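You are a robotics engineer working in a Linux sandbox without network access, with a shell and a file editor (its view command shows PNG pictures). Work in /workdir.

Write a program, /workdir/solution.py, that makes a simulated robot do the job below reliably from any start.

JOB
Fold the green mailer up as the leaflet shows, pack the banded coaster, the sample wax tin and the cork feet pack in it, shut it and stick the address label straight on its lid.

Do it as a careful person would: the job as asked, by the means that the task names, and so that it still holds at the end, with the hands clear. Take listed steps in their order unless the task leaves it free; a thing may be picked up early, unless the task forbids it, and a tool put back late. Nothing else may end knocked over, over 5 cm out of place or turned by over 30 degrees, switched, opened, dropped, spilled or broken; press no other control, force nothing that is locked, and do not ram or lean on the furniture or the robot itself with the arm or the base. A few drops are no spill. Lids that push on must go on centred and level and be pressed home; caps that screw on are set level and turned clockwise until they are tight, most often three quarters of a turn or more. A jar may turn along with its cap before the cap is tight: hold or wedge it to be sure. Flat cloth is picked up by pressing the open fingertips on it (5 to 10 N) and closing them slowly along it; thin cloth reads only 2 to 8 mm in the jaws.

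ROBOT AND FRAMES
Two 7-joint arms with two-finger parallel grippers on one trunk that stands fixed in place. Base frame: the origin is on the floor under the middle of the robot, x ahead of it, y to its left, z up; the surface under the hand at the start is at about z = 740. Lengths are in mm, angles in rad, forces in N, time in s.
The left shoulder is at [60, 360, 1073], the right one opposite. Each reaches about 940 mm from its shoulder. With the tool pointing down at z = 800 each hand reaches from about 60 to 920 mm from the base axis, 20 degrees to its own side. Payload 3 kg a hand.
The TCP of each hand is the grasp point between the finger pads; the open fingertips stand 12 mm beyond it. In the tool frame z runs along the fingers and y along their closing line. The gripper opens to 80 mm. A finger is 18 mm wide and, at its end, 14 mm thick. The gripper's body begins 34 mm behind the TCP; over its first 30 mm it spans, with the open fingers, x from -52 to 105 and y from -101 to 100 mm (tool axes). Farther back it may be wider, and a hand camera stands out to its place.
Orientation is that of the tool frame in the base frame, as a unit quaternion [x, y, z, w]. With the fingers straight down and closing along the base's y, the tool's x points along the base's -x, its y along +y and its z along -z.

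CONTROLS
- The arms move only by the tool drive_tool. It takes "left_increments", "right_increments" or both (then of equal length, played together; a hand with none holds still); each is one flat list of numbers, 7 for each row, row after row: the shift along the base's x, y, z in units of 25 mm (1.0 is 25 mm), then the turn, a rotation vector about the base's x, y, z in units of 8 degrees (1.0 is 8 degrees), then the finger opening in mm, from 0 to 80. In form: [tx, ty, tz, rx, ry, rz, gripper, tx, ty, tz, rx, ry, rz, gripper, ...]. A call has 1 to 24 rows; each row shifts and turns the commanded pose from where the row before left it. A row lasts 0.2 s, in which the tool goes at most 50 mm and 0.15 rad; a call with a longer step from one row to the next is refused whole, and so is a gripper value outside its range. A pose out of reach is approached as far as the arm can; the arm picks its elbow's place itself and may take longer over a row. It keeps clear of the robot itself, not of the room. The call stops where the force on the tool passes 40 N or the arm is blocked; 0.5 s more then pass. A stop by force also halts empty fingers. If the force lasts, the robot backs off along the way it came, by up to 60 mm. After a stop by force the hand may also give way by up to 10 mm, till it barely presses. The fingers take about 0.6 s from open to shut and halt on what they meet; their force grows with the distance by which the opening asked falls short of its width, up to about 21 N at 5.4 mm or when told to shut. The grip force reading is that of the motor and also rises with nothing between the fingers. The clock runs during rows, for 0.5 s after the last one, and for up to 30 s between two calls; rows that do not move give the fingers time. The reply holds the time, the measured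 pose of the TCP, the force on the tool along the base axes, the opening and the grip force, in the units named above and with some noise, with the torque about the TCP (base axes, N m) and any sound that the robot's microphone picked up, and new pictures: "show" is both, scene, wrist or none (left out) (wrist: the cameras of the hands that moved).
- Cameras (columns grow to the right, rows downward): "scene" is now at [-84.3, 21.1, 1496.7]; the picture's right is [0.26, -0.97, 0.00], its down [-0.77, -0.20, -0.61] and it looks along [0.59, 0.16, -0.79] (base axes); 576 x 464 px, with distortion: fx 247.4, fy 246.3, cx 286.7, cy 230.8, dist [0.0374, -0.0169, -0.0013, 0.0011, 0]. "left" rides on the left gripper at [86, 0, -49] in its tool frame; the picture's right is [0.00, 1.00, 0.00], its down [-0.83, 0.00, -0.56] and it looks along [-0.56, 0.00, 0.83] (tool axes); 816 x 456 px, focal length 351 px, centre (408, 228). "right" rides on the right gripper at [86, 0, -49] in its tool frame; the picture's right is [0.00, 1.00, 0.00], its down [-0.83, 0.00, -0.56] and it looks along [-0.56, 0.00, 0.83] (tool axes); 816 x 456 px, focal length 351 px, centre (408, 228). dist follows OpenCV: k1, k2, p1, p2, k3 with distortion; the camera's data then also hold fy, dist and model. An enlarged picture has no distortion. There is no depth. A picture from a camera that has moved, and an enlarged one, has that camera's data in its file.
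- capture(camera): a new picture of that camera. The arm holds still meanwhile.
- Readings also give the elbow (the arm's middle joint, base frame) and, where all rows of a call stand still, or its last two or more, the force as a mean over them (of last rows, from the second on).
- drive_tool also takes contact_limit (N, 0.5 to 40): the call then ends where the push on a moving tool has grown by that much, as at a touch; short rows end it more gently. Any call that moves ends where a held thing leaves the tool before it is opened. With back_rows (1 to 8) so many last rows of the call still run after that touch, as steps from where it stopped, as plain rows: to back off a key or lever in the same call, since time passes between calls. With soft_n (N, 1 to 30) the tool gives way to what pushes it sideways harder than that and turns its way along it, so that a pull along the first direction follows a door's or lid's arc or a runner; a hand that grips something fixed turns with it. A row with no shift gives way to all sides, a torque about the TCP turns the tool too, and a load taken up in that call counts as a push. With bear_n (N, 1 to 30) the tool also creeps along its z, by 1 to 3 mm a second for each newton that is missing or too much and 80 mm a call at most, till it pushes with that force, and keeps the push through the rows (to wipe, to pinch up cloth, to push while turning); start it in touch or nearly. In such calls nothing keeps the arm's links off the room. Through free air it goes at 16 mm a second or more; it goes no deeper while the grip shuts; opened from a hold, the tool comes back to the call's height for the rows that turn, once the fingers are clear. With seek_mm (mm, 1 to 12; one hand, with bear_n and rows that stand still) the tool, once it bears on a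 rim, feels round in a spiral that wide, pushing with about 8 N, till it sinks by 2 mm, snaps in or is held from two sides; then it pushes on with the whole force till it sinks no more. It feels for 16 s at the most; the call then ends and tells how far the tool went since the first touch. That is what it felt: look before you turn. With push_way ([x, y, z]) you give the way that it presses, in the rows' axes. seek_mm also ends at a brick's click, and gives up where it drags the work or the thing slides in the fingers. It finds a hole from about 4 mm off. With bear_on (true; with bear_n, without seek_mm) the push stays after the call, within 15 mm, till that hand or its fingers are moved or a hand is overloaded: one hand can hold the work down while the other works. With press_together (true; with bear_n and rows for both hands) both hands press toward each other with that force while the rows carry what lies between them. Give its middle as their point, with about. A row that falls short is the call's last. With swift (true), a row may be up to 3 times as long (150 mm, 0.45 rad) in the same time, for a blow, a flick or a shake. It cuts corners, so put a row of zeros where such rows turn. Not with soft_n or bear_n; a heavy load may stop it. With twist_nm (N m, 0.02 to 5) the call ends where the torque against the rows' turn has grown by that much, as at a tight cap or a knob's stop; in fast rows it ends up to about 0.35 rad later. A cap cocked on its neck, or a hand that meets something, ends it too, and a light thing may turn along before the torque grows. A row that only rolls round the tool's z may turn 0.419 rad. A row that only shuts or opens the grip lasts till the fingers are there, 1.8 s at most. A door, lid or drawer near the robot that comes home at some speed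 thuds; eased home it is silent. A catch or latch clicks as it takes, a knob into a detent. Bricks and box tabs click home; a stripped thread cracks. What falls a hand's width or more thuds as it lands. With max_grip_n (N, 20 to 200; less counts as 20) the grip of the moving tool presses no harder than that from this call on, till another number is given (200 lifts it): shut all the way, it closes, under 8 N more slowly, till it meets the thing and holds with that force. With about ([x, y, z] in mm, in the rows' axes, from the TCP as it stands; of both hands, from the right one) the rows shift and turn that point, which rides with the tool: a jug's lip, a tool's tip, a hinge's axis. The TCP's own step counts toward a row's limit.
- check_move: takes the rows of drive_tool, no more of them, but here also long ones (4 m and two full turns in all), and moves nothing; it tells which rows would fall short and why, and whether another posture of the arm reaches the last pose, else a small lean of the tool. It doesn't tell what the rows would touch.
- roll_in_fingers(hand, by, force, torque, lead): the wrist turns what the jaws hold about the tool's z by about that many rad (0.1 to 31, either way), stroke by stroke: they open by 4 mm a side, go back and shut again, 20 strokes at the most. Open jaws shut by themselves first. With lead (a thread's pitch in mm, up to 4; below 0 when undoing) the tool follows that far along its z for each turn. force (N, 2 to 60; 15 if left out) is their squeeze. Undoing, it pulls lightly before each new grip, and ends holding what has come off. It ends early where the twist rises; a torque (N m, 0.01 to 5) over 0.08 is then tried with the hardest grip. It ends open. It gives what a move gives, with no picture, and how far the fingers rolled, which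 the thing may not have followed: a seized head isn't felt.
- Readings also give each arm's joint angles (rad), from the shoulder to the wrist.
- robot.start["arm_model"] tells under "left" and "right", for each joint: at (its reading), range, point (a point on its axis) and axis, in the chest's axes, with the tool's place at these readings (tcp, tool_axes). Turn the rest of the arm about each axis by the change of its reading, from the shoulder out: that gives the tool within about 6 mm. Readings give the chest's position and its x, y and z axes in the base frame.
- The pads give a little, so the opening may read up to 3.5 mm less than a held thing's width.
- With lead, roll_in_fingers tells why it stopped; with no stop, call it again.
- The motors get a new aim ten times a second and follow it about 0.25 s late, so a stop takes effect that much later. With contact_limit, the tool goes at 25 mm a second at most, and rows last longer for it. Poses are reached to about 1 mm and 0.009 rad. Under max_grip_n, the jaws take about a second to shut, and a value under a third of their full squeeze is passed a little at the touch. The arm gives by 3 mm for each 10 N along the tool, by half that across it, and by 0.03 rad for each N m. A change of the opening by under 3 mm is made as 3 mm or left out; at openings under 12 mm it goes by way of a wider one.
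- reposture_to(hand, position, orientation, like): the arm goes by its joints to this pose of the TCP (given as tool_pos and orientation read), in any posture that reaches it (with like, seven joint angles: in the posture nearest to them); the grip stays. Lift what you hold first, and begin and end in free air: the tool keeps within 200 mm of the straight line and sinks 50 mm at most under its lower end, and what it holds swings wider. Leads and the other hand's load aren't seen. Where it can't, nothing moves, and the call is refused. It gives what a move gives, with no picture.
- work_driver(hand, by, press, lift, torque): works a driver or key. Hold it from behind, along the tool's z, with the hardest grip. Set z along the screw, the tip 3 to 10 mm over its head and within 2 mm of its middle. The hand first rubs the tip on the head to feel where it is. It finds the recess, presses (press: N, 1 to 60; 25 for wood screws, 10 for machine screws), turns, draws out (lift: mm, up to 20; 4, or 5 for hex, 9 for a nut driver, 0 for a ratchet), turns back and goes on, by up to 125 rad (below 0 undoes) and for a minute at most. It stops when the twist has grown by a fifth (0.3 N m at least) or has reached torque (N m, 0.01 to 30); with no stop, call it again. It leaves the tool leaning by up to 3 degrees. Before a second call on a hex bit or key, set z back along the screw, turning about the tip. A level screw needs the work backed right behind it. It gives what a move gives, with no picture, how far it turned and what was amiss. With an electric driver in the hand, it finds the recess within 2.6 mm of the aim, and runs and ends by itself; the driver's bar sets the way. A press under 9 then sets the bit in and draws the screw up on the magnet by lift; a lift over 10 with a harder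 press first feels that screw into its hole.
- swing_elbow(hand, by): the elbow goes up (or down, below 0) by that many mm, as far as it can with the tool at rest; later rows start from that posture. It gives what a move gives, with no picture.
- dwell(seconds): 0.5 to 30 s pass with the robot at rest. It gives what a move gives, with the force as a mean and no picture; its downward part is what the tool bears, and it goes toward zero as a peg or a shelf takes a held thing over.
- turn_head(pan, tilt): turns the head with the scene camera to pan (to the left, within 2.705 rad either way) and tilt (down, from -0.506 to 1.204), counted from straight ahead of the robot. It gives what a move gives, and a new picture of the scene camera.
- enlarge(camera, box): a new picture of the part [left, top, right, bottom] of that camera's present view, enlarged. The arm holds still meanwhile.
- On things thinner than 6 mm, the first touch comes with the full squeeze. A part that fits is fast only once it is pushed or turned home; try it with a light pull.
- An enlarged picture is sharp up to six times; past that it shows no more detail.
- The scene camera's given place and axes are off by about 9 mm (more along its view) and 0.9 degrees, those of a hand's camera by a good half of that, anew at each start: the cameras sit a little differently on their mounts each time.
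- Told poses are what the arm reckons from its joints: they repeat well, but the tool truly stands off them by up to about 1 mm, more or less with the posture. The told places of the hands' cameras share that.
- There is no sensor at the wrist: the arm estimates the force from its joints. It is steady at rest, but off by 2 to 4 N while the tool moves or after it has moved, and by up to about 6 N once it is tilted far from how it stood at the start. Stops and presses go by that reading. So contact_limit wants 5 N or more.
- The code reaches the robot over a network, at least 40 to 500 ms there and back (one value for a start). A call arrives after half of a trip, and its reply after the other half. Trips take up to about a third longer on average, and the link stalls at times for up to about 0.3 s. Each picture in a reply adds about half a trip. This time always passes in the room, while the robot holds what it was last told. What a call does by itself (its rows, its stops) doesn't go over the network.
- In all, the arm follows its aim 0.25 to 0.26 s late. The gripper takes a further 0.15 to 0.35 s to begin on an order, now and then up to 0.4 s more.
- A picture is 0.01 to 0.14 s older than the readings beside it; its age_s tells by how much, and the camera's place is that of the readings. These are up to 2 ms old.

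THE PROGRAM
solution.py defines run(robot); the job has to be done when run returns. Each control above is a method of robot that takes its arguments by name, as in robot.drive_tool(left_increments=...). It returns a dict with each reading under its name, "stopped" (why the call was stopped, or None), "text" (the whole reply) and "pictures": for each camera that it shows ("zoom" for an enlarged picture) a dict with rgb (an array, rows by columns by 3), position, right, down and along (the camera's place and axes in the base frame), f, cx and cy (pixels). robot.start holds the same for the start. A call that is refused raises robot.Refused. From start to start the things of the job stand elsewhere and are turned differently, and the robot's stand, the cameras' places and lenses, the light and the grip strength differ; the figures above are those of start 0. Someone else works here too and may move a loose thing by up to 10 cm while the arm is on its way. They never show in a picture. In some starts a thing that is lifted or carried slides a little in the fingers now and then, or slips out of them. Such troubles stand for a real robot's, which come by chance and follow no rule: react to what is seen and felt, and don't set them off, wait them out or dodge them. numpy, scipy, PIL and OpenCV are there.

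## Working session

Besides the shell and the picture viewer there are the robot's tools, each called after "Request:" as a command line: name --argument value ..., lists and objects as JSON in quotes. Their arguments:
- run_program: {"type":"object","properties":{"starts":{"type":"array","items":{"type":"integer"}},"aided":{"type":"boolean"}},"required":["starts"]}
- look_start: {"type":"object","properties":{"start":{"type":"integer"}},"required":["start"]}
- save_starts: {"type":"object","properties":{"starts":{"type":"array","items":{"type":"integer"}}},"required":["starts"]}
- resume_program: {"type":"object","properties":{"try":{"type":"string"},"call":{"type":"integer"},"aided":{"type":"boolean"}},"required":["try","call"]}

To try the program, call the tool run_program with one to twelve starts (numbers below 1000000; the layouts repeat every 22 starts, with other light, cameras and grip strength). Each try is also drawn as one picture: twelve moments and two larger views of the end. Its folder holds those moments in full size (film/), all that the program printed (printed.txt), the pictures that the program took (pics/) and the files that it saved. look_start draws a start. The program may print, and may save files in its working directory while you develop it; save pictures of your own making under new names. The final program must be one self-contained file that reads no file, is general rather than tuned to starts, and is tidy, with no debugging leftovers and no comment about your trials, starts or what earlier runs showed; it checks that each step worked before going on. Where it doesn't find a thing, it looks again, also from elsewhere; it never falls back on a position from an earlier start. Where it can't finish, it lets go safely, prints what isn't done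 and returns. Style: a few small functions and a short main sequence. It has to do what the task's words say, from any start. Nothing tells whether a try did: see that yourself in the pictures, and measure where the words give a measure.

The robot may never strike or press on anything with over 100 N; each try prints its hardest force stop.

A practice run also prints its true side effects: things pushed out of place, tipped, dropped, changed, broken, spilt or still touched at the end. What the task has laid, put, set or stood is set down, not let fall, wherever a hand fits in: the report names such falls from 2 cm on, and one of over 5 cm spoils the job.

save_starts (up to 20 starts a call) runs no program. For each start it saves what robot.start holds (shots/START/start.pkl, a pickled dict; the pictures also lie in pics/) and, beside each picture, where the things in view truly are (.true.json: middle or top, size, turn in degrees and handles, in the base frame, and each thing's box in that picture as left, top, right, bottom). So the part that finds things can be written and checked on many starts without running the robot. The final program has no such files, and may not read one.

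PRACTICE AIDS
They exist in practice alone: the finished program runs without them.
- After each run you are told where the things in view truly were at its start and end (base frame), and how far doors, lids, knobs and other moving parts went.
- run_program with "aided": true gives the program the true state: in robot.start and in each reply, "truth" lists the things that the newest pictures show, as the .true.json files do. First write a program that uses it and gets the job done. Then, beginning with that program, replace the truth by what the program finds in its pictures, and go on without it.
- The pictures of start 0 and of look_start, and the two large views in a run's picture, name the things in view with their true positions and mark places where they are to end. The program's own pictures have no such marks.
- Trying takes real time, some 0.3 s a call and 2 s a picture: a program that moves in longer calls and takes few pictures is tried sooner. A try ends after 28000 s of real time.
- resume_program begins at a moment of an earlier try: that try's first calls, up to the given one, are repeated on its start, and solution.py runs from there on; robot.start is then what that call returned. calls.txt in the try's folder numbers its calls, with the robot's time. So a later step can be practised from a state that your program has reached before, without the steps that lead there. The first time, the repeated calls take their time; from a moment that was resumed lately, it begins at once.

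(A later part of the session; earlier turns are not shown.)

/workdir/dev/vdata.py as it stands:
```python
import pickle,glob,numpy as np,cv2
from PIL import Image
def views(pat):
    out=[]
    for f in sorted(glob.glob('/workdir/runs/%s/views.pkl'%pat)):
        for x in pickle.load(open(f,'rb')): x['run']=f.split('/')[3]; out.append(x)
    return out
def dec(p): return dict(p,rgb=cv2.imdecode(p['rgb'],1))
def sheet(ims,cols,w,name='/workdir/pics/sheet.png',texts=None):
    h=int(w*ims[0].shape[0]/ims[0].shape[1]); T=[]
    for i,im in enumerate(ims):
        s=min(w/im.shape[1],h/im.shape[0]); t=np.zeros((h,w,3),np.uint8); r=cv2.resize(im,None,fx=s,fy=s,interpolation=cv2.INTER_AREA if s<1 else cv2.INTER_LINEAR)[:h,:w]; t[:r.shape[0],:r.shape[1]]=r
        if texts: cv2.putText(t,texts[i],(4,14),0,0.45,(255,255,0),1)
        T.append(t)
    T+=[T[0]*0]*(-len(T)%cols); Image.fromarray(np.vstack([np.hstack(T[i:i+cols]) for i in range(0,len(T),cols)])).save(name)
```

Request:
run_program --starts '[242,243,244,245,246,247,248,249,251,252,253,260]'

```text
start 242: the program ran to its end; ended at 968 s after 472 calls; force stops 1, the hardest at 40 N; side effects: none; picture: runs/153_start242/film.png
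truly, at the start (base frame, mm): green mailer middle [469.0, 180.0, 741.0], turned -64.0 degrees; banded coaster middle [320.0, 432.0, 791.0], turned -90.0 degrees; green mailer inside top [473.0, 182.0, 743.0], turned -64.0 degrees; sample wax tin middle [639.0, 539.0, 748.0], turned -21.0 degrees; cork feet pack middle [426.0, 489.0, 748.0], turned -139.0 degrees; address label middle [408.0, -210.0, 815.0], turned -100.0 degrees; coaster stand middle [320.0, 432.0, 748.0], turned -54.0 degrees; green mailer left inner wall middle [376.0, 368.0, 741.0], turned to 0.0 degrees (shut 90.0, open 0.0); green mailer left wall top middle [392.0, 336.0, 741.0], turned to 0.0 degrees (shut 90.0, open 0.0); green mailer left back ear middle [498.0, 338.0, 741.0], turned to 0.0 degrees (shut 90.0, open 0.0); green mailer left outer wall middle [408.0, 303.0, 741.0], turned to 0.0 degrees (shut 90.0, open 0.0); green mailer right wall top middle [546.0, 24.0, 741.0], turned to 0.0 degrees (shut 90.0, open 0.0); green mailer right inner wall middle [562.0, -9.0, 741.0], turned to 0.0 degrees (shut 90.0, open 0.0); green mailer right outer wall middle [530.0, 57.0, 741.0], turned to 0.0 degrees (shut 90.0, open 0.0); green mailer right back ear middle [612.0, 107.0, 741.0], turned to 0.0 degrees (shut 90.0, open 0.0); green mailer left lid wing middle [591.0, 371.0, 741.0], turned to 0.0 degrees (shut 90.0, open 0.0)
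truly, at the end (base frame, mm): green mailer middle [495.0, 103.0, 741.0], turned -89.0 degrees; address label middle [493.0, 104.0, 808.0], turned -88.0 degrees; coaster stand middle [320.0, 432.0, 748.0], turned -54.0 degrees
truly, parts that move: green mailer left inner wall turns from 90 (shut) to 0 (open) degrees: 0 at the start, 0 to 106.7 on the way, 90.3 at the end; green mailer left wall top turns from 90 (shut) to 0 (open) degrees: 0 at the start, 0 to 98.3 on the way, 89.1 at the end; green mailer left back ear turns from 90 (shut) to 0 (open) degrees: 0 at the start, 0 to 153.6 on the way, 89.6 at the end; green mailer left outer wall turns from 90 (shut) to 0 (open) degrees: 0 at the start, 0 to 90 on the way, 89.6 at the end; green mailer right wall top turns from 90 (shut) to 0 (open) degrees: 0 at the start, 0 to 94.9 on the way, 91.2 at the end; green mailer right inner wall turns from 90 (shut) to 0 (open) degrees: 0 at the start, 0 to 131.5 on the way, 88.2 at the end; green mailer right outer wall turns from 90 (shut) to 0 (open) degrees: 0 at the start, -0.4 to 90.4 on the way, 89.6 at the end; green mailer right back ear turns from 90 (shut) to 0 (open) degrees: 0 at the start, 0 to 153.3 on the way, 89.6 at the end

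start 243: the program ran to its end; ended at 885 s after 464 calls; force stops 0; side effects: none; picture: runs/153_start243/film.png
truly, at the start (base frame, mm): green mailer middle [410.0, 85.0, 741.0], turned -99.0 degrees; banded coaster middle [322.0, 318.0, 791.0], turned -90.0 degrees; green mailer inside top [414.0, 84.0, 743.0], turned -99.0 degrees; sample wax tin middle [341.0, 425.0, 748.0], turned -175.0 degrees; cork feet pack middle [503.0, 432.0, 748.0], turned 126.0 degrees; address label middle [426.0, -325.0, 815.0], turned -77.0 degrees; green mailer left inner wall middle [443.0, 292.0, 741.0], turned to 0.0 degrees (shut 90.0, open 0.0); coaster stand middle [322.0, 318.0, 748.0], turned -80.0 degrees; green mailer left wall top middle [437.0, 257.0, 741.0], turned to 0.0 degrees (shut 90.0, open 0.0); green mailer left outer wall middle [432.0, 220.0, 741.0], turned to 0.0 degrees (shut 90.0, open 0.0); green mailer left front ear middle [335.0, 227.0, 741.0], turned to -0.0 degrees (shut 90.0, open 0.0); green mailer right outer wall middle [389.0, -50.0, 741.0], turned to 0.0 degrees (shut 90.0, open 0.0); green mailer right wall top middle [383.0, -87.0, 741.0], turned to 0.0 degrees (shut 90.0, open 0.0); green mailer right inner wall middle [378.0, -123.0, 741.0], turned to 0.0 degrees (shut 90.0, open 0.0); green mailer right back ear middle [485.0, -57.0, 741.0], turned to 0.0 degrees (shut 90.0, open 0.0); green mailer left back ear middle [525.0, 197.0, 741.0], turned to 0.0 degrees (shut 90.0, open 0.0)
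truly, at the end (base frame, mm): green mailer middle [516.0, 69.0, 741.0], turned -90.0 degrees; address label middle [517.0, 67.0, 808.0], turned -90.0 degrees; small gauge middle [457.0, 748.0, 768.0], turned -90.0 degrees; label feeder middle [451.0, -319.0, 777.0], turned -77.0 degrees; coaster stand middle [322.0, 318.0, 748.0], turned -80.0 degrees
truly, parts that move: green mailer left inner wall turns from 90 (shut) to 0 (open) degrees: 0 at the start, 0 to 107.1 on the way, 89.3 at the end; green mailer left wall top turns from 90 (shut) to 0 (open) degrees: 0 at the start, 0 to 98.4 on the way, 90.1 at the end; green mailer left outer wall turns from 90 (shut) to 0 (open) degrees: 0 at the start, -0.5 to 90.4 on the way, 89.6 at the end; green mailer left front ear turns from 90 (shut) to 0 (open) degrees: -0 at the start, -0 to 149.9 on the way, 89.6 at the end; green mailer right outer wall turns from 90 (shut) to 0 (open) degrees: 0 at the start, -0.8 to 90.4 on the way, 89.6 at the end; green mailer right wall top turns from 90 (shut) to 0 (open) degrees: 0 at the start, 0 to 96.2 on the way, 88.5 at the end; green mailer right inner wall turns from 90 (shut) to 0 (open) degrees: 0 at the start, 0 to 109.5 on the way, 90.9 at the end; green mailer right back ear turns from 90 (shut) to 0 (open) degrees: 0 at the start, 0 to 154.9 on the way, 89.6 at the end

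start 244: the program ran to its end; ended at 821 s after 466 calls; force stops 0; side effects: none; picture: runs/153_start244/film.png
truly, at the start (base frame, mm): green mailer middle [491.0, 54.0, 741.0], turned -98.0 degrees; banded coaster middle [525.0, 348.0, 791.0], turned -90.0 degrees; green mailer inside top [495.0, 53.0, 743.0], turned -98.0 degrees; sample wax tin middle [662.0, 256.0, 748.0], turned -100.0 degrees; cork feet pack middle [572.0, 501.0, 748.0], turned 42.0 degrees; address label middle [445.0, -299.0, 815.0], turned -97.0 degrees; green mailer right back ear middle [568.0, -87.0, 741.0], turned to 0.0 degrees (shut 90.0, open 0.0); green mailer right outer wall middle [471.0, -82.0, 741.0], turned to 0.0 degrees (shut 90.0, open 0.0); green mailer right wall top middle [466.0, -118.0, 741.0], turned to 0.0 degrees (shut 90.0, open 0.0); green mailer right inner wall middle [461.0, -154.0, 741.0], turned to 0.0 degrees (shut 90.0, open 0.0); coaster stand middle [525.0, 348.0, 748.0], turned -113.0 degrees; green mailer right lid wing middle [667.0, -89.0, 741.0], turned to 0.0 degrees (shut 90.0, open 0.0); green mailer back wall middle [587.0, 40.0, 741.0], turned to -0.0 degrees (shut 90.0, open 0.0); green mailer right front ear middle [377.0, -60.0, 741.0], turned to -0.0 degrees (shut 90.0, open 0.0); green mailer left inner wall middle [520.0, 262.0, 741.0], turned to 0.0 degrees (shut 90.0, open 0.0); label feeder middle [471.0, -302.0, 777.0], turned -97.0 degrees
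truly, at the end (base frame, mm): green mailer middle [494.0, 13.0, 741.0], turned -89.0 degrees; address label middle [495.0, 12.0, 808.0], turned -89.0 degrees; rod pad middle [397.0, 750.0, 759.0], turned -90.0 degrees
truly, parts that move: green mailer right back ear turns from 90 (shut) to 0 (open) degrees: 0 at the start, 0 to 154.6 on the way, 89.6 at the end; green mailer right outer wall turns from 90 (shut) to 0 (open) degrees: 0 at the start, -2 to 90.4 on the way, 89.6 at the end; green mailer right wall top turns from 90 (shut) to 0 (open) degrees: 0 at the start, 0 to 91.7 on the way, 88.3 at the end; green mailer right inner wall turns from 90 (shut) to 0 (open) degrees: 0 at the start, 0 to 110.1 on the way, 91.1 at the end; green mailer right lid wing turns from 90 (shut) to 0 (open) degrees: 0 at the start, -1.4 to 151.8 on the way, 89.2 at the end; green mailer back wall turns from 90 (shut) to 0 (open) degrees: -0 at the start, -0 to 137 on the way, 90.6 at the end; green mailer right front ear turns from 90 (shut) to 0 (open) degrees: -0 at the start, -0 to 149.9 on the way, 89.6 at the end; green mailer left inner wall turns from 90 (shut) to 0 (open) degrees: 0 at the start, 0 to 106.5 on the way, 89.5 at the end

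start 245: the program ran to its end; ended at 371 s after 157 calls; force stops 0; side effects: none; picture: runs/153_start245/film.png
truly, at the start (base frame, mm): green mailer middle [497.0, -46.0, 741.0], turned -65.0 degrees; banded coaster middle [434.0, 243.0, 791.0], turned -90.0 degrees; green mailer inside top [500.0, -44.0, 743.0], turned -65.0 degrees; sample wax tin middle [462.0, 342.0, 748.0], turned -66.0 degrees; cork feet pack middle [631.0, 312.0, 748.0], turned -113.0 degrees; address label middle [555.0, -417.0, 815.0], turned -112.0 degrees; green mailer left lid wing middle [622.0, 143.0, 741.0], turned to 0.0 degrees (shut 90.0, open 0.0); coaster stand middle [434.0, 243.0, 748.0], turned -110.0 degrees; green mailer left back ear middle [529.0, 112.0, 741.0], turned to 0.0 degrees (shut 90.0, open 0.0); green mailer left inner wall middle [407.0, 144.0, 741.0], turned to 0.0 degrees (shut 90.0, open 0.0); green mailer left wall top middle [422.0, 111.0, 741.0], turned to 0.0 degrees (shut 90.0, open 0.0); green mailer right inner wall middle [587.0, -236.0, 741.0], turned to 0.0 degrees (shut 90.0, open 0.0); green mailer right wall top middle [571.0, -203.0, 741.0], turned to 0.0 degrees (shut 90.0, open 0.0); green mailer left outer wall middle [438.0, 78.0, 741.0], turned to 0.0 degrees (shut 90.0, open 0.0); label feeder middle [579.0, -427.0, 777.0], turned -112.0 degrees; green mailer right outer wall middle [555.0, -170.0, 741.0], turned to 0.0 degrees (shut 90.0, open 0.0)
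truly, at the end (base frame, mm): green mailer middle [497.0, -46.0, 741.0], turned -65.0 degrees; banded coaster middle [434.0, 243.0, 791.0], turned -90.0 degrees; green mailer inside top [500.0, -44.0, 743.0], turned -65.0 degrees; sample wax tin middle [462.0, 342.0, 748.0], turned -66.0 degrees; cork feet pack middle [631.0, 312.0, 748.0], turned -113.0 degrees; address label middle [555.0, -417.0, 815.0], turned -112.0 degrees; rod pad middle [397.0, 650.0, 759.0], turned -90.0 degrees; small gauge middle [557.0, 648.0, 768.0], turned -90.0 degrees; nut board middle [487.0, 708.0, 750.0], turned -90.0 degrees; label feeder middle [579.0, -427.0, 777.0], turned -112.0 degrees
truly, parts that move: green mailer left lid wing turns from 90 (shut) to 0 (open) degrees: 0 at the start, 0 to 0 on the way, 0 at the end; green mailer left back ear turns from 90 (shut) to 0 (open) degrees: 0 at the start, 0 to 0 on the way, 0 at the end; green mailer left inner wall turns from 90 (shut) to 0 (open) degrees: 0 at the start, 0 to 0 on the way, 0 at the end; green mailer left wall top turns from 90 (shut) to 0 (open) degrees: 0 at the start, 0 to 0 on the way, 0 at the end; green mailer right inner wall turns from 90 (shut) to 0 (open) degrees: 0 at the start, 0 to 0 on the way, 0 at the end; green mailer right wall top turns from 90 (shut) to 0 (open) degrees: 0 at the start, 0 to 0 on the way, 0 at the end; green mailer left outer wall turns from 90 (shut) to 0 (open) degrees: 0 at the start, 0 to 0 on the way, 0 at the end; green mailer right outer wall turns from 90 (shut) to 0 (open) degrees: 0 at the start, 0 to 0 on the way, 0 at the end

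start 246: the program ran to its end; ended at 920 s after 462 calls; force stops 1, the hardest at 40 N; side effects: none; picture: runs/153_start246/film.png
truly, at the start (base frame, mm): green mailer middle [387.0, 52.0, 741.0], turned -81.0 degrees; banded coaster middle [392.0, 387.0, 791.0], turned -90.0 degrees; green mailer inside top [391.0, 52.0, 743.0], turned -81.0 degrees; sample wax tin middle [553.0, 413.0, 748.0], turned 11.0 degrees; cork feet pack middle [515.0, 297.0, 748.0], turned 0.0 degrees; address label middle [443.0, -344.0, 815.0], turned -120.0 degrees; mailer leaflet middle [673.0, -351.0, 873.0], turned -88.0 degrees; green mailer right lid wing middle [598.0, -33.0, 741.0], turned to 0.0 degrees (shut 90.0, open 0.0); green mailer right back ear middle [503.0, -60.0, 741.0], turned to 0.0 degrees (shut 90.0, open 0.0); coaster stand middle [392.0, 387.0, 748.0], turned -64.0 degrees; green mailer tuck flap middle [669.0, 97.0, 741.0], turned to -0.0 degrees (shut 90.0, open 0.0); green mailer lid middle [578.0, 83.0, 741.0], turned to -0.0 degrees (shut 90.0, open 0.0); green mailer right inner wall middle [421.0, -156.0, 741.0], turned to 0.0 degrees (shut 90.0, open 0.0); green mailer right wall top middle [415.0, -120.0, 741.0], turned to 0.0 degrees (shut 90.0, open 0.0); green mailer right outer wall middle [409.0, -83.0, 741.0], turned to 0.0 degrees (shut 90.0, open 0.0); label feeder middle [466.0, -357.0, 777.0], turned -120.0 degrees
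truly, at the end (base frame, mm): green mailer middle [519.0, 46.0, 741.0], turned -90.0 degrees; address label middle [517.0, 47.0, 808.0], turned -89.0 degrees; small gauge middle [457.0, 748.0, 768.0], turned -90.0 degrees; coaster stand middle [392.0, 387.0, 748.0], turned -64.0 degrees; label feeder middle [466.0, -357.0, 777.0], turned -120.0 degrees
truly, parts that move: green mailer right lid wing turns from 90 (shut) to 0 (open) degrees: 0 at the start, -1.3 to 150.3 on the way, 89.1 at the end; green mailer right back ear turns from 90 (shut) to 0 (open) degrees: 0 at the start, 0 to 154.8 on the way, 89.6 at the end; green mailer tuck flap turns from 90 (shut) to 0 (open) degrees: -0 at the start, -0 to 115.9 on the way, 88.1 at the end; green mailer lid turns from 90 (shut) to 0 (open) degrees: -0 at the start, -9.4 to 91.5 on the way, 91.5 at the end; green mailer right inner wall turns from 90 (shut) to 0 (open) degrees: 0 at the start, 0 to 111.5 on the way, 91 at the end; green mailer right wall top turns from 90 (shut) to 0 (open) degrees: 0 at the start, 0 to 97.6 on the way, 88.3 at the end; green mailer right outer wall turns from 90 (shut) to 0 (open) degrees: 0 at the start, -0.4 to 90.4 on the way, 89.6 at the end; green mailer back wall turns from 90 (shut) to 0 (open) degrees: -0 at the start, -0 to 135.2 on the way, 90.6 at the end

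start 247: the program ran to its end; ended at 961 s after 454 calls; force stops 0; side effects: none; picture: runs/153_start247/film.png
truly, at the start (base frame, mm): green mailer middle [527.0, -107.0, 741.0], turned -69.0 degrees; banded coaster middle [553.0, 321.0, 791.0], turned -90.0 degrees; green mailer inside top [531.0, -106.0, 743.0], turned -69.0 degrees; sample wax tin middle [553.0, 146.0, 748.0], turned 117.0 degrees; cork feet pack middle [635.0, 195.0, 748.0], turned -90.0 degrees; address label middle [499.0, -471.0, 815.0], turned -102.0 degrees; green mailer front wall middle [437.0, -143.0, 741.0], turned to 0.0 degrees (shut 90.0, open 0.0); green mailer right front ear middle [485.0, -262.0, 741.0], turned to -0.0 degrees (shut 90.0, open 0.0); green mailer right outer wall middle [578.0, -235.0, 741.0], turned to 0.0 degrees (shut 90.0, open 0.0); coaster stand middle [553.0, 321.0, 748.0], turned -91.0 degrees; green mailer right wall top middle [591.0, -269.0, 741.0], turned to 0.0 degrees (shut 90.0, open 0.0); green mailer left back ear middle [570.0, 48.0, 741.0], turned to 0.0 degrees (shut 90.0, open 0.0); green mailer left lid wing middle [665.0, 73.0, 741.0], turned to 0.0 degrees (shut 90.0, open 0.0); green mailer left inner wall middle [450.0, 88.0, 741.0], turned to 0.0 degrees (shut 90.0, open 0.0); green mailer right inner wall middle [604.0, -303.0, 741.0], turned to 0.0 degrees (shut 90.0, open 0.0); green mailer left wall top middle [464.0, 55.0, 741.0], turned to 0.0 degrees (shut 90.0, open 0.0)
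truly, at the end (base frame, mm): green mailer middle [480.0, -47.0, 741.0], turned -89.0 degrees; address label middle [481.0, -47.0, 808.0], turned -88.0 degrees; rod pad middle [397.0, 650.0, 759.0], turned -90.0 degrees; label feeder middle [525.0, -477.0, 777.0], turned -101.0 degrees; small gauge middle [557.0, 648.0, 768.0], turned -90.0 degrees; nut board middle [487.0, 708.0, 750.0], turned -90.0 degrees
truly, parts that move: green mailer front wall turns from 90 (shut) to 0 (open) degrees: 0 at the start, -25.5 to 120.9 on the way, 89.4 at the end; green mailer right front ear turns from 90 (shut) to 0 (open) degrees: -0 at the start, -0 to 148.6 on the way, 89.6 at the end; green mailer right outer wall turns from 90 (shut) to 0 (open) degrees: 0 at the start, -2.2 to 90.4 on the way, 89.6 at the end; green mailer right wall top turns from 90 (shut) to 0 (open) degrees: 0 at the start, 0 to 97.4 on the way, 89.1 at the end; green mailer left back ear turns from 90 (shut) to 0 (open) degrees: 0 at the start, 0 to 155.2 on the way, 89.6 at the end; green mailer left lid wing turns from 90 (shut) to 0 (open) degrees: 0 at the start, -1.7 to 148.7 on the way, 89.1 at the end; green mailer left inner wall turns from 90 (shut) to 0 (open) degrees: 0 at the start, 0 to 105.9 on the way, 90.2 at the end; green mailer right inner wall turns from 90 (shut) to 0 (open) degrees: 0 at the start, 0 to 108.5 on the way, 90.3 at the end

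start 248: the program ran to its end; ended at 1055 s after 548 calls; force stops 2, the hardest at 42 N; side effects: none; picture: runs/153_start248/film.png
truly, at the start (base frame, mm): green mailer middle [411.0, 77.0, 741.0], turned -110.0 degrees; banded coaster middle [441.0, 392.0, 791.0], turned 0.0 degrees; green mailer inside top [414.0, 76.0, 743.0], turned -110.0 degrees; sample wax tin middle [311.0, 281.0, 748.0], turned 62.0 degrees; cork feet pack middle [730.0, 258.0, 748.0], turned -16.0 degrees; address label middle [445.0, -346.0, 815.0], turned -95.0 degrees; green mailer right lid wing middle [553.0, -100.0, 741.0], turned to 0.0 degrees (shut 90.0, open 0.0); green mailer left inner wall middle [483.0, 275.0, 741.0], turned to 0.0 degrees (shut 90.0, open 0.0); green mailer left wall top middle [470.0, 240.0, 741.0], turned to 0.0 degrees (shut 90.0, open 0.0); coaster stand middle [441.0, 392.0, 748.0], turned -77.0 degrees; green mailer right back ear middle [457.0, -77.0, 741.0], turned to 0.0 degrees (shut 90.0, open 0.0); green mailer left outer wall middle [458.0, 206.0, 741.0], turned to 0.0 degrees (shut 90.0, open 0.0); green mailer left front ear middle [364.0, 231.0, 741.0], turned to -0.0 degrees (shut 90.0, open 0.0); green mailer lid middle [592.0, 11.0, 741.0], turned to -0.0 degrees (shut 90.0, open 0.0); green mailer back wall middle [502.0, 44.0, 741.0], turned to -0.0 degrees (shut 90.0, open 0.0); green mailer left back ear middle [545.0, 165.0, 741.0], turned to 0.0 degrees (shut 90.0, open 0.0)
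truly, at the end (base frame, mm): green mailer middle [489.0, 21.0, 741.0], turned -92.0 degrees; address label middle [492.0, 20.0, 808.0], turned -91.0 degrees; small gauge middle [457.0, 748.0, 768.0], turned -90.0 degrees; coaster stand middle [441.0, 392.0, 748.0], turned -77.0 degrees; label feeder middle [471.0, -348.0, 777.0], turned -95.0 degrees
truly, parts that move: green mailer right lid wing turns from 90 (shut) to 0 (open) degrees: 0 at the start, -1.4 to 152.5 on the way, 89.1 at the end; green mailer left inner wall turns from 90 (shut) to 0 (open) degrees: 0 at the start, 0 to 105.1 on the way, 89.6 at the end; green mailer left wall top turns from 90 (shut) to 0 (open) degrees: 0 at the start, 0 to 98.3 on the way, 89.8 at the end; green mailer right back ear turns from 90 (shut) to 0 (open) degrees: 0 at the start, 0 to 154.7 on the way, 89.5 at the end; green mailer left outer wall turns from 90 (shut) to 0 (open) degrees: 0 at the start, -1.3 to 89.8 on the way, 89.6 at the end; green mailer left front ear turns from 90 (shut) to 0 (open) degrees: -0 at the start, -0 to 151.2 on the way, 89.6 at the end; green mailer lid turns from 90 (shut) to 0 (open) degrees: -0 at the start, -9.1 to 91.5 on the way, 91.5 at the end; green mailer back wall turns from 90 (shut) to 0 (open) degrees: -0 at the start, -0 to 136.9 on the way, 90.7 at the end

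start 249: the program ran to its end; ended at 872 s after 492 calls; force stops 0; side effects: none; picture: runs/153_start249/film.png
truly, at the start (base frame, mm): green mailer middle [489.0, 59.0, 741.0], turned -64.0 degrees; banded coaster middle [512.0, 380.0, 791.0], turned -90.0 degrees; green mailer inside top [492.0, 61.0, 743.0], turned -64.0 degrees; sample wax tin middle [748.0, 360.0, 748.0], turned -171.0 degrees; cork feet pack middle [472.0, 540.0, 748.0], turned 27.0 degrees; address label middle [499.0, -302.0, 815.0], turned -59.0 degrees; coaster stand middle [512.0, 380.0, 748.0], turned -91.0 degrees; green mailer left inner wall middle [395.0, 247.0, 741.0], turned to 0.0 degrees (shut 90.0, open 0.0); green mailer left wall top middle [411.0, 215.0, 741.0], turned to 0.0 degrees (shut 90.0, open 0.0); green mailer left back ear middle [517.0, 217.0, 741.0], turned to 0.0 degrees (shut 90.0, open 0.0); green mailer right front ear middle [460.0, -99.0, 741.0], turned to -0.0 degrees (shut 90.0, open 0.0); green mailer left outer wall middle [428.0, 182.0, 741.0], turned to 0.0 degrees (shut 90.0, open 0.0); green mailer right outer wall middle [550.0, -64.0, 741.0], turned to 0.0 degrees (shut 90.0, open 0.0); green mailer right wall top middle [566.0, -97.0, 741.0], turned to 0.0 degrees (shut 90.0, open 0.0); green mailer left lid wing middle [610.0, 250.0, 741.0], turned to 0.0 degrees (shut 90.0, open 0.0); green mailer right inner wall middle [582.0, -129.0, 741.0], turned to 0.0 degrees (shut 90.0, open 0.0)
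truly, at the end (base frame, mm): green mailer middle [558.0, 118.0, 741.0], turned -103.0 degrees; banded coaster middle [555.0, 86.0, 749.0], turned -105.0 degrees; green mailer inside top [562.0, 117.0, 743.0], turned -103.0 degrees; sample wax tin middle [560.0, 87.0, 763.0], turned -126.0 degrees; cork feet pack middle [578.0, 174.0, 751.0], turned -15.0 degrees; address label middle [499.0, -302.0, 815.0], turned -59.0 degrees; rod pad middle [397.0, 800.0, 759.0], turned -90.0 degrees
truly, parts that move: green mailer left inner wall turns from 90 (shut) to 0 (open) degrees: 0 at the start, 0 to 106.9 on the way, 90.2 at the end; green mailer left wall top turns from 90 (shut) to 0 (open) degrees: 0 at the start, 0 to 98.4 on the way, 89.2 at the end; green mailer left back ear turns from 90 (shut) to 0 (open) degrees: 0 at the start, 0 to 152.6 on the way, 89.6 at the end; green mailer right front ear turns from 90 (shut) to 0 (open) degrees: -0 at the start, -0 to 148.6 on the way, 89.6 at the end; green mailer left outer wall turns from 90 (shut) to 0 (open) degrees: 0 at the start, -0.2 to 90.4 on the way, 89.6 at the end; green mailer right outer wall turns from 90 (shut) to 0 (open) degrees: 0 at the start, -1.5 to 90.4 on the way, 89.6 at the end; green mailer right wall top turns from 90 (shut) to 0 (open) degrees: 0 at the start, 0 to 95.3 on the way, 87.5 at the end; green mailer left lid wing turns from 90 (shut) to 0 (open) degrees: 0 at the start, -1.6 to 158 on the way, 92.4 at the end

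start 251: the program ran to its end; ended at 977 s after 462 calls; force stops 0; side effects: none; picture: runs/153_start251/film.png
truly, at the start (base frame, mm): green mailer middle [404.0, 36.0, 741.0], turned -80.0 degrees; banded coaster middle [400.0, 398.0, 791.0], turned -90.0 degrees; green mailer inside top [408.0, 37.0, 743.0], turned -80.0 degrees; sample wax tin middle [706.0, 224.0, 748.0], turned 0.0 degrees; cork feet pack middle [719.0, 389.0, 748.0], turned 110.0 degrees; address label middle [516.0, -325.0, 815.0], turned -77.0 degrees; green mailer right lid wing middle [615.0, -45.0, 741.0], turned to 0.0 degrees (shut 90.0, open 0.0); mailer leaflet middle [732.0, -348.0, 873.0], turned -90.0 degrees; green mailer right back ear middle [521.0, -74.0, 741.0], turned to 0.0 degrees (shut 90.0, open 0.0); label feeder middle [541.0, -319.0, 777.0], turned -77.0 degrees; green mailer right inner wall middle [440.0, -171.0, 741.0], turned to 0.0 degrees (shut 90.0, open 0.0); green mailer right wall top middle [434.0, -135.0, 741.0], turned to 0.0 degrees (shut 90.0, open 0.0); green mailer right outer wall middle [427.0, -99.0, 741.0], turned to 0.0 degrees (shut 90.0, open 0.0); green mailer lid middle [594.0, 70.0, 741.0], turned to -0.0 degrees (shut 90.0, open 0.0); coaster stand middle [400.0, 398.0, 748.0], turned -97.0 degrees; green mailer left inner wall middle [367.0, 243.0, 741.0], turned to 0.0 degrees (shut 90.0, open 0.0)
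truly, at the end (base frame, mm): green mailer middle [491.0, 8.0, 741.0], turned -89.0 degrees; address label middle [490.0, 8.0, 808.0], turned -89.0 degrees; coaster stand middle [400.0, 398.0, 748.0], turned -97.0 degrees; small gauge middle [507.0, 748.0, 768.0], turned -90.0 degrees
truly, parts that move: green mailer right lid wing turns from 90 (shut) to 0 (open) degrees: 0 at the start, -1.7 to 156.8 on the way, 89.1 at the end; green mailer right back ear turns from 90 (shut) to 0 (open) degrees: 0 at the start, 0 to 155.4 on the way, 89.6 at the end; green mailer right inner wall turns from 90 (shut) to 0 (open) degrees: 0 at the start, 0 to 133.2 on the way, 90.4 at the end; green mailer right wall top turns from 90 (shut) to 0 (open) degrees: 0 at the start, 0 to 92.5 on the way, 88.9 at the end; green mailer right outer wall turns from 90 (shut) to 0 (open) degrees: 0 at the start, -2.3 to 90.5 on the way, 89.6 at the end; green mailer lid turns from 90 (shut) to 0 (open) degrees: -0 at the start, -9.3 to 91.5 on the way, 91.5 at the end; green mailer left inner wall turns from 90 (shut) to 0 (open) degrees: 0 at the start, 0 to 105.9 on the way, 89.7 at the end; green mailer back wall turns from 90 (shut) to 0 (open) degrees: -0 at the start, -0 to 137.8 on the way, 90.6 at the end

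start 252: the program ran to its end; ended at 889 s after 466 calls; force stops 0; side effects: none; picture: runs/153_start252/film.png
truly, at the start (base frame, mm): green mailer middle [556.0, -48.0, 741.0], turned -72.0 degrees; banded coaster middle [490.0, 275.0, 791.0], turned -90.0 degrees; green mailer inside top [560.0, -47.0, 743.0], turned -72.0 degrees; sample wax tin middle [720.0, 340.0, 748.0], turned 175.0 degrees; cork feet pack middle [725.0, 265.0, 748.0], turned -153.0 degrees; address label middle [527.0, -386.0, 815.0], turned -78.0 degrees; coaster stand middle [490.0, 275.0, 748.0], turned -84.0 degrees; green mailer right front ear middle [504.0, -200.0, 741.0], turned to -0.0 degrees (shut 90.0, open 0.0); green mailer left inner wall middle [492.0, 152.0, 741.0], turned to 0.0 degrees (shut 90.0, open 0.0); green mailer right outer wall middle [598.0, -179.0, 741.0], turned to 0.0 degrees (shut 90.0, open 0.0); green mailer right wall top middle [609.0, -214.0, 741.0], turned to 0.0 degrees (shut 90.0, open 0.0); green mailer front wall middle [464.0, -78.0, 741.0], turned to 0.0 degrees (shut 90.0, open 0.0); green mailer left wall top middle [503.0, 117.0, 741.0], turned to 0.0 degrees (shut 90.0, open 0.0); green mailer right inner wall middle [620.0, -248.0, 741.0], turned to 0.0 degrees (shut 90.0, open 0.0); label feeder middle [552.0, -380.0, 777.0], turned -78.0 degrees; green mailer left outer wall middle [515.0, 82.0, 741.0], turned to 0.0 degrees (shut 90.0, open 0.0)
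truly, at the end (base frame, mm): green mailer middle [513.0, -20.0, 741.0], turned -90.0 degrees; address label middle [513.0, -20.0, 808.0], turned -90.0 degrees; rod pad middle [447.0, 700.0, 759.0], turned -90.0 degrees; label feeder middle [552.0, -381.0, 777.0], turned -78.0 degrees
truly, parts that move: green mailer right front ear turns from 90 (shut) to 0 (open) degrees: -0 at the start, -0 to 147.9 on the way, 89.6 at the end; green mailer left inner wall turns from 90 (shut) to 0 (open) degrees: 0 at the start, -0.3 to 104 on the way, 89.5 at the end; green mailer right outer wall turns from 90 (shut) to 0 (open) degrees: 0 at the start, -1.8 to 90.5 on the way, 89.6 at the end; green mailer right wall top turns from 90 (shut) to 0 (open) degrees: 0 at the start, 0 to 94.2 on the way, 91.2 at the end; green mailer front wall turns from 90 (shut) to 0 (open) degrees: 0 at the start, -24.6 to 114.3 on the way, 89.4 at the end; green mailer left wall top turns from 90 (shut) to 0 (open) degrees: 0 at the start, -0.2 to 98.5 on the way, 89.9 at the end; green mailer right inner wall turns from 90 (shut) to 0 (open) degrees: 0 at the start, 0 to 131.4 on the way, 88.1 at the end; green mailer left outer wall turns from 90 (shut) to 0 (open) degrees: 0 at the start, 0 to 90.4 on the way, 89.6 at the end

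start 253: the program ran to its end; ended at 950 s after 505 calls; force stops 1, the hardest at 40 N; side effects: none; picture: runs/153_start253/film.png
truly, at the start (base frame, mm): green mailer middle [512.0, -67.0, 741.0], turned -75.0 degrees; banded coaster middle [560.0, 291.0, 791.0], turned -90.0 degrees; green mailer inside top [516.0, -66.0, 743.0], turned -75.0 degrees; sample wax tin middle [700.0, 229.0, 748.0], turned 117.0 degrees; cork feet pack middle [837.0, 168.0, 748.0], turned -4.0 degrees; address label middle [531.0, -405.0, 815.0], turned -114.0 degrees; coaster stand middle [560.0, 291.0, 748.0], turned -66.0 degrees; green mailer left inner wall middle [458.0, 136.0, 741.0], turned to 0.0 degrees (shut 90.0, open 0.0); green mailer left back ear middle [572.0, 83.0, 741.0], turned to 0.0 degrees (shut 90.0, open 0.0); green mailer left wall top middle [467.0, 101.0, 741.0], turned to 0.0 degrees (shut 90.0, open 0.0); green mailer left lid wing middle [669.0, 97.0, 741.0], turned to 0.0 degrees (shut 90.0, open 0.0); green mailer right wall top middle [557.0, -235.0, 741.0], turned to 0.0 degrees (shut 90.0, open 0.0); green mailer right inner wall middle [567.0, -270.0, 741.0], turned to 0.0 degrees (shut 90.0, open 0.0); green mailer left outer wall middle [477.0, 66.0, 741.0], turned to 0.0 degrees (shut 90.0, open 0.0); green mailer right outer wall middle [548.0, -199.0, 741.0], turned to 0.0 degrees (shut 90.0, open 0.0); label feeder middle [555.0, -416.0, 777.0], turned -114.0 degrees
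truly, at the end (base frame, mm): green mailer middle [527.0, -26.0, 741.0], turned -90.0 degrees; address label middle [525.0, -26.0, 808.0], turned -90.0 degrees; rod pad middle [447.0, 650.0, 759.0], turned -90.0 degrees; label feeder middle [555.0, -416.0, 777.0], turned -114.0 degrees
truly, parts that move: green mailer left inner wall turns from 90 (shut) to 0 (open) degrees: 0 at the start, -0.1 to 106.1 on the way, 90.1 at the end; green mailer left back ear turns from 90 (shut) to 0 (open) degrees: 0 at the start, 0 to 154.2 on the way, 89.6 at the end; green mailer left wall top turns from 90 (shut) to 0 (open) degrees: 0 at the start, 0 to 98.4 on the way, 89.2 at the end; green mailer left lid wing turns from 90 (shut) to 0 (open) degrees: 0 at the start, -1.3 to 155.6 on the way, 91.6 at the end; green mailer right wall top turns from 90 (shut) to 0 (open) degrees: 0 at the start, 0 to 95 on the way, 91.3 at the end; green mailer right inner wall turns from 90 (shut) to 0 (open) degrees: 0 at the start, 0 to 130 on the way, 88.1 at the end; green mailer left outer wall turns from 90 (shut) to 0 (open) degrees: 0 at the start, -1.4 to 90.4 on the way, 89.6 at the end; green mailer right outer wall turns from 90 (shut) to 0 (open) degrees: 0 at the start, -2.1 to 90.4 on the way, 89.6 at the end

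start 260: the program ran to its end; ended at 891 s after 458 calls; force stops 0; side effects: none; picture: runs/153_start260/film.png
truly, at the start (base frame, mm): green mailer middle [550.0, 120.0, 741.0], turned -106.0 degrees; banded coaster middle [476.0, 417.0, 791.0], turned 0.0 degrees; green mailer inside top [554.0, 119.0, 743.0], turned -106.0 degrees; sample wax tin middle [652.0, 509.0, 748.0], turned -14.0 degrees; cork feet pack middle [753.0, 317.0, 748.0], turned 21.0 degrees; address label middle [422.0, -256.0, 815.0], turned -113.0 degrees; coaster stand middle [476.0, 417.0, 748.0], turned -53.0 degrees; green mailer right inner wall middle [494.0, -82.0, 741.0], turned to 0.0 degrees (shut 90.0, open 0.0); green mailer right wall top middle [504.0, -47.0, 741.0], turned to 0.0 degrees (shut 90.0, open 0.0); green mailer right outer wall middle [513.0, -12.0, 741.0], turned to 0.0 degrees (shut 90.0, open 0.0); green mailer left front ear middle [492.0, 270.0, 741.0], turned to -0.0 degrees (shut 90.0, open 0.0); green mailer right front ear middle [423.0, 22.0, 741.0], turned to -0.0 degrees (shut 90.0, open 0.0); green mailer right back ear middle [608.0, -30.0, 741.0], turned to 0.0 degrees (shut 90.0, open 0.0); label feeder middle [446.0, -266.0, 777.0], turned -113.0 degrees; green mailer left inner wall middle [607.0, 323.0, 741.0], turned to 0.0 degrees (shut 90.0, open 0.0); green mailer left wall top middle [597.0, 288.0, 741.0], turned to 0.0 degrees (shut 90.0, open 0.0)
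truly, at the end (base frame, mm): green mailer middle [530.0, 55.0, 741.0], turned -90.0 degrees; address label middle [527.0, 54.0, 808.0], turned -89.0 degrees; coaster stand middle [476.0, 417.0, 748.0], turned -53.0 degrees; rod pad middle [397.0, 800.0, 759.0], turned -90.0 degrees
truly, parts that move: green mailer right inner wall turns from 90 (shut) to 0 (open) degrees: 0 at the start, 0 to 128.6 on the way, 87.8 at the end; green mailer right wall top turns from 90 (shut) to 0 (open) degrees: 0 at the start, 0 to 95 on the way, 91.6 at the end; green mailer right outer wall turns from 90 (shut) to 0 (open) degrees: 0 at the start, -0.4 to 90.4 on the way, 89.6 at the end; green mailer left front ear turns from 90 (shut) to 0 (open) degrees: -0 at the start, -0 to 150.8 on the way, 89.6 at the end; green mailer right front ear turns from 90 (shut) to 0 (open) degrees: -0 at the start, -0 to 147.9 on the way, 89.6 at the end; green mailer right back ear turns from 90 (shut) to 0 (open) degrees: 0 at the start, 0 to 154.8 on the way, 89.6 at the end; green mailer left inner wall turns from 90 (shut) to 0 (open) degrees: 0 at the start, 0 to 100.6 on the way, 89.1 at the end; green mailer left wall top turns from 90 (shut) to 0 (open) degrees: 0 at the start, 0 to 98.4 on the way, 90.3 at the end
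```

```bash
cd /workdir; cat > f.sh <<'E'
#!/bin/bash
# f.sh RUN_start pattern from to
grep -E "$2" /workdir/runs/$1/log.txt | cut -f1 | sed -E 's/close_side/cs/; s/ \| +\| \[\] None None\?//; s/\(the readings are from after the stop\); the commanded pose is now the measured one//; s/; the commanded pose is now the measured one//; s/the force on the tool passed its limit/FORCE/; s/a move was stopped: stopped//' | awk -v a=${3:-0} -v b=${4:-9999} '{n=$1; gsub(/[^0-9]/,"",n); if ($1=="SNAG") n=$2; if ($1=="STEP") n=$4; if (n=="") n=m; m=n; if (n+0>=a && n+0<=b) print}' | cut -c1-${5:-160}
E
chmod +x f.sh; for s in 242 243 244 245 246 247 248 249 251 252 253 260; do echo == $s; ./f.sh 153_start$s 'SNAG|Not done|REFUSED|FORCE|force on the tool passed' | cut -c1-140; done; ./f.sh 153_start245 '^@|Trouble'
```

```text
== 242
#72 NOTE raise_walls/raise_back:6 ['stopped in row 2 (left hand): FORCE at 40 N ']
REFUSED pack/put_coaster:14 reposture_to it found no way there; nothing moved [2.03, -1.06, -1.07, 2.31, -1.25, 1.3, 1.42]
REFUSED pack/put_coaster:14 reposture_to it found no way there; nothing moved [-1.11, 1.06, 2.07, 2.31, -1.25, 1.3, 1.42]
REFUSED pack/put_coaster:14 reposture_to it found no way there; nothing moved [2.17, -1.28, -1.06, 2.3, -1.4, 1.51, 1.47]
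REFUSED pack/put_coaster:14 reposture_to it found no way there; nothing moved [-0.98, 1.28, 2.09, 2.3, -1.4, 1.51, 1.47]
== 243
REFUSED pack/put_flat:10 reposture_to it found no way there; nothing moved [-0.81, 1.02, 1.91, 2.12, -1.04, 1.42, 1.42]
REFUSED pack/put_flat:10 reposture_to it found no way there; nothing moved [-0.91, 0.8, 1.89, 2.14, -0.86, 1.24, 1.31]
REFUSED pack/put_flat:10 reposture_to it found no way there; nothing moved [-0.71, 1.24, 1.96, 2.1, -1.2, 1.61, 1.49]
REFUSED pack/put_flat:10 reposture_to it found no way there; nothing moved [-1.04, 0.57, 1.92, 2.17, -0.64, 1.1, 1.17]
REFUSED pack/put_flat:10 reposture_to it found no way there; nothing moved [-1.28, 0.35, 2.07, 2.19, -0.39, 0.99, 1.0]
== 244
== 245
Not done: find the blank; raise the front and the back wall; fold the left ears in; fold the right ears in; crease the right flap; roll the 
== 246
#72 NOTE raise_walls/raise_back:6 ['stopped in row 1 (left hand): FORCE at 40 N ']
== 247
== 248
#121 NOTE raise_walls/raise_back:8 ['stopped in row 18 (right hand): FORCE at 42 N ']
SNAG 124  in row 18 (right hand): FORCE at 42 N  L [-2  1  0] 0.0/29 R [-1  1 -3] 2.7/39
Trouble:  in row 18 (right hand): FORCE at 42 N 
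#508 NOTE stick_label/lay_label:8 ['stopped in row 1 (right hand): FORCE at 40 N ']
SNAG 511  in row 1 (right hand): FORCE at 40 N  L [2 2 1] 6.8/0 R [-2 -1 -1] 0.0/0
Trouble:  in row 1 (right hand): FORCE at 40 N 
== 249
SNAG 389 the wing is not folded far enough L [1 0 3] 35.8/0 R [3 0 0] 50.2/0
SNAG 399 the mailer has moved L [ 0 -1  6] 49.9/0 R [2 0 1] 50.2/0
SNAG 426 the right hand has missed the card L [2 0 1] 2.9/20 R [ 2 -2  0] 0.0/16
SNAG 455 the right hand has missed the card L [-1 -1  1] 2.9/21 R [ 0 -1 -1] 0.0/16
SNAG 484 the right hand has missed the card L [ 1 -1  2] 2.9/20 R [ 1 -1  1] 0.0/16
Not done: fold the right wing and the tuck flap in; shut the lid; stick the label on; press the label down
== 251
== 252
== 253
#55 NOTE raise_walls/raise_back:6 ['stopped in row 4 (left hand): FORCE at 40 N ']
SNAG 58  in row 4 (left hand): FORCE at 40 N  L [-2  1  1] 0.0/26 R [ 1 -2  2] 70.5/0
Trouble:  in row 4 (left hand): FORCE at 40 N 
== 260
@29 survey locate at [532.86, -64.34, -64.72] mis 1449 FW=-4 BW=4 LFE=-8 RWT=8  
Trouble: the mailer has moved
@60 survey locate at [539.79, -69.73, -63.96] mis 3571 B=-5 BW=3 LFE=-4 LBE=4 LOW=4  
Trouble: the mailer does not look as it should
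@91 survey locate at [539.64, -69.61, -63.97] mis 3512 B=-5 BW=3 LFE=-4 LBE=4 LOW=4  
Trouble: the mailer does not look as it should
@122 survey locate at [539.41, -70.6, -63.74] mis 3713 B=-5 BW=3 LFE=-4 LOW=4 LLW=-4  
Trouble: the mailer does not look as it should
@153 survey locate at [539.36, -70.53, -63.77] mis 3617 B=-5 BW=3 LFE=-8 LOW=4 LLW=-4  
Trouble: the mailer does not look as it should
```

```bash
cd /workdir; ./f.sh 153_start249 '^@|SNAG|^#|STEP' 330 460; ls runs/153_start245/pics | head -20 | tr '\n' ' '; cat dev/look.py | head -40; python3 - <<'E'
from PIL import Image
import glob
fs=sorted(glob.glob('runs/153_start245/pics/*zoom*.png'))[:2]+sorted(glob.glob('runs/153_start249/z*.png'))[:4]
print(fs)
sh=Image.new('RGB',(1500,806))
for i,f in enumerate(fs): sh.paste(Image.open(f).resize((500,403)),(500*(i%3),403*(i//3)))
sh.save('pics/sheet.png')
E
```

```text
@330 crease_lid/hold_front locate at [508.67, 69.03, -90.83] mis 0 FW=89 BW=90  
@334 crease_lid locate at [506.1, 68.38, -90.1] mis 0 FW=87 BW=88  
@337 crease_lid locate at [483.82, 78.52, -90.34] mis 0 FW=87 BW=89  
#343 NOTE crease_lid/crease_wing:7 ['stopped in row 7 (left hand): the held thing left the tool']
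#343 crease_lid/crease_wing:7 L [-1 -2  0] 10.8/3 R [2 0 1] 2.6/20 
@354 crease_lid locate at [484.58, 77.6, -90.29] mis 0 FW=87 BW=89 LLW=93  
STEP 11 call 355 t=643 crease_lid 
@357 crease_lid/hold_front locate at [486.33, 78.05, -89.92] mis 0 FW=89 BW=90 LLW=93  
@361 crease_lid locate at [484.96, 78.06, -90.25] mis 0 FW=87 BW=90 LLW=93  
#367 NOTE crease_lid/crease_wing:7 ['stopped in row 8 (right hand): the held thing left the tool']
#367 crease_lid/crease_wing:7 L [ 0 -1  0] 2.9/20 R [ 1 -1 -1] 12.5/2 
@387 crease_lid locate at [527.52, 58.96, -89.58] mis 0 FW=87 BW=90 TF=54 LLW=93 RLW=83  
SNAG 389 the wing is not folded far enough L [1 0 3] 35.8/0 R [3 0 0] 50.2/0
@393  locate at [526.29, 58.97, -89.6] mis 1 FW=87 BW=89 TF=54 LLW=93 RLW=83  
@396 crease_lid/hold_front locate at [530.15, 60.13, -88.27] mis 1 FW=88 BW=90 TF=54 LLW=93 RLW=82  
SNAG 399 the mailer has moved L [ 0 -1  6] 49.9/0 R [2 0 1] 50.2/0
@405  locate at [528.28, 59.32, -89.7] mis 0 FW=87 BW=89 TF=54 LLW=93 RLW=83  
@408 crease_lid/hold_front locate at [530.19, 60.14, -88.71] mis 0 FW=88 BW=90 TF=54 LLW=93 RLW=82  
@412 crease_lid locate at [528.04, 73.02, -89.45] mis 0 FW=87 BW=89 TF=54 LLW=93 RLW=82  
SNAG 426 the right hand has missed the card L [2 0 1] 2.9/20 R [ 2 -2  0] 0.0/16
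@434  locate at [537.03, 79.81, -94.21] mis 163 FW=87 BW=89 TF=54 LLW=93 RLW=84  
@437 crease_lid/hold_front locate at [538.81, 80.68, -93.24] mis 79 FW=88 BW=91 TF=54 LLW=93 RLW=84  
@441 crease_lid locate at [538.72, 94.48, -94.12] mis 99 FW=87 BW=89 TF=54 LLW=93 RLW=84  
SNAG 455 the right hand has missed the card L [-1 -1  1] 2.9/21 R [ 0 -1 -1] 0.0/16
000_left.json 000_left.png 000_right.json 000_right.png 000_scene.json 000_scene.png 001_scene.json 001_scene.png 007_zoom.json 007_zoom.png 012_left.json 012_left.png 014_left.json 014_left.png 017_left.json 017_left.png 019_left.json 019_left.png 027_right.json 027_right.png """look.py RUN call,call,... [cols width]: pictures of logged looks"""
from vdata import *
import sys
V=views(sys.argv[1]+'*'); cs=[int(c) for c in sys.argv[2].split(',')]; ims=[];tx=[]
for x in V:
    if x['call'] in cs:
        for c,p in x['pics']: ims.append(dec(p)['rgb']); tx.append('%d %s'%(x['call'],c))
sheet(ims,int(sys.argv[3]) if len(sys.argv)>3 else 3,int(sys.argv[4]) if len(sys.argv)>4 else 600,texts=tx)
['runs/153_start245/pics/007_zoom.png', 'runs/153_start245/pics/038_zoom.png', 'runs/153_start249/z01.png', 'runs/153_start249/z02.png', 'runs/153_start249/z03.png', 'runs/153_start249/z04.png']
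```

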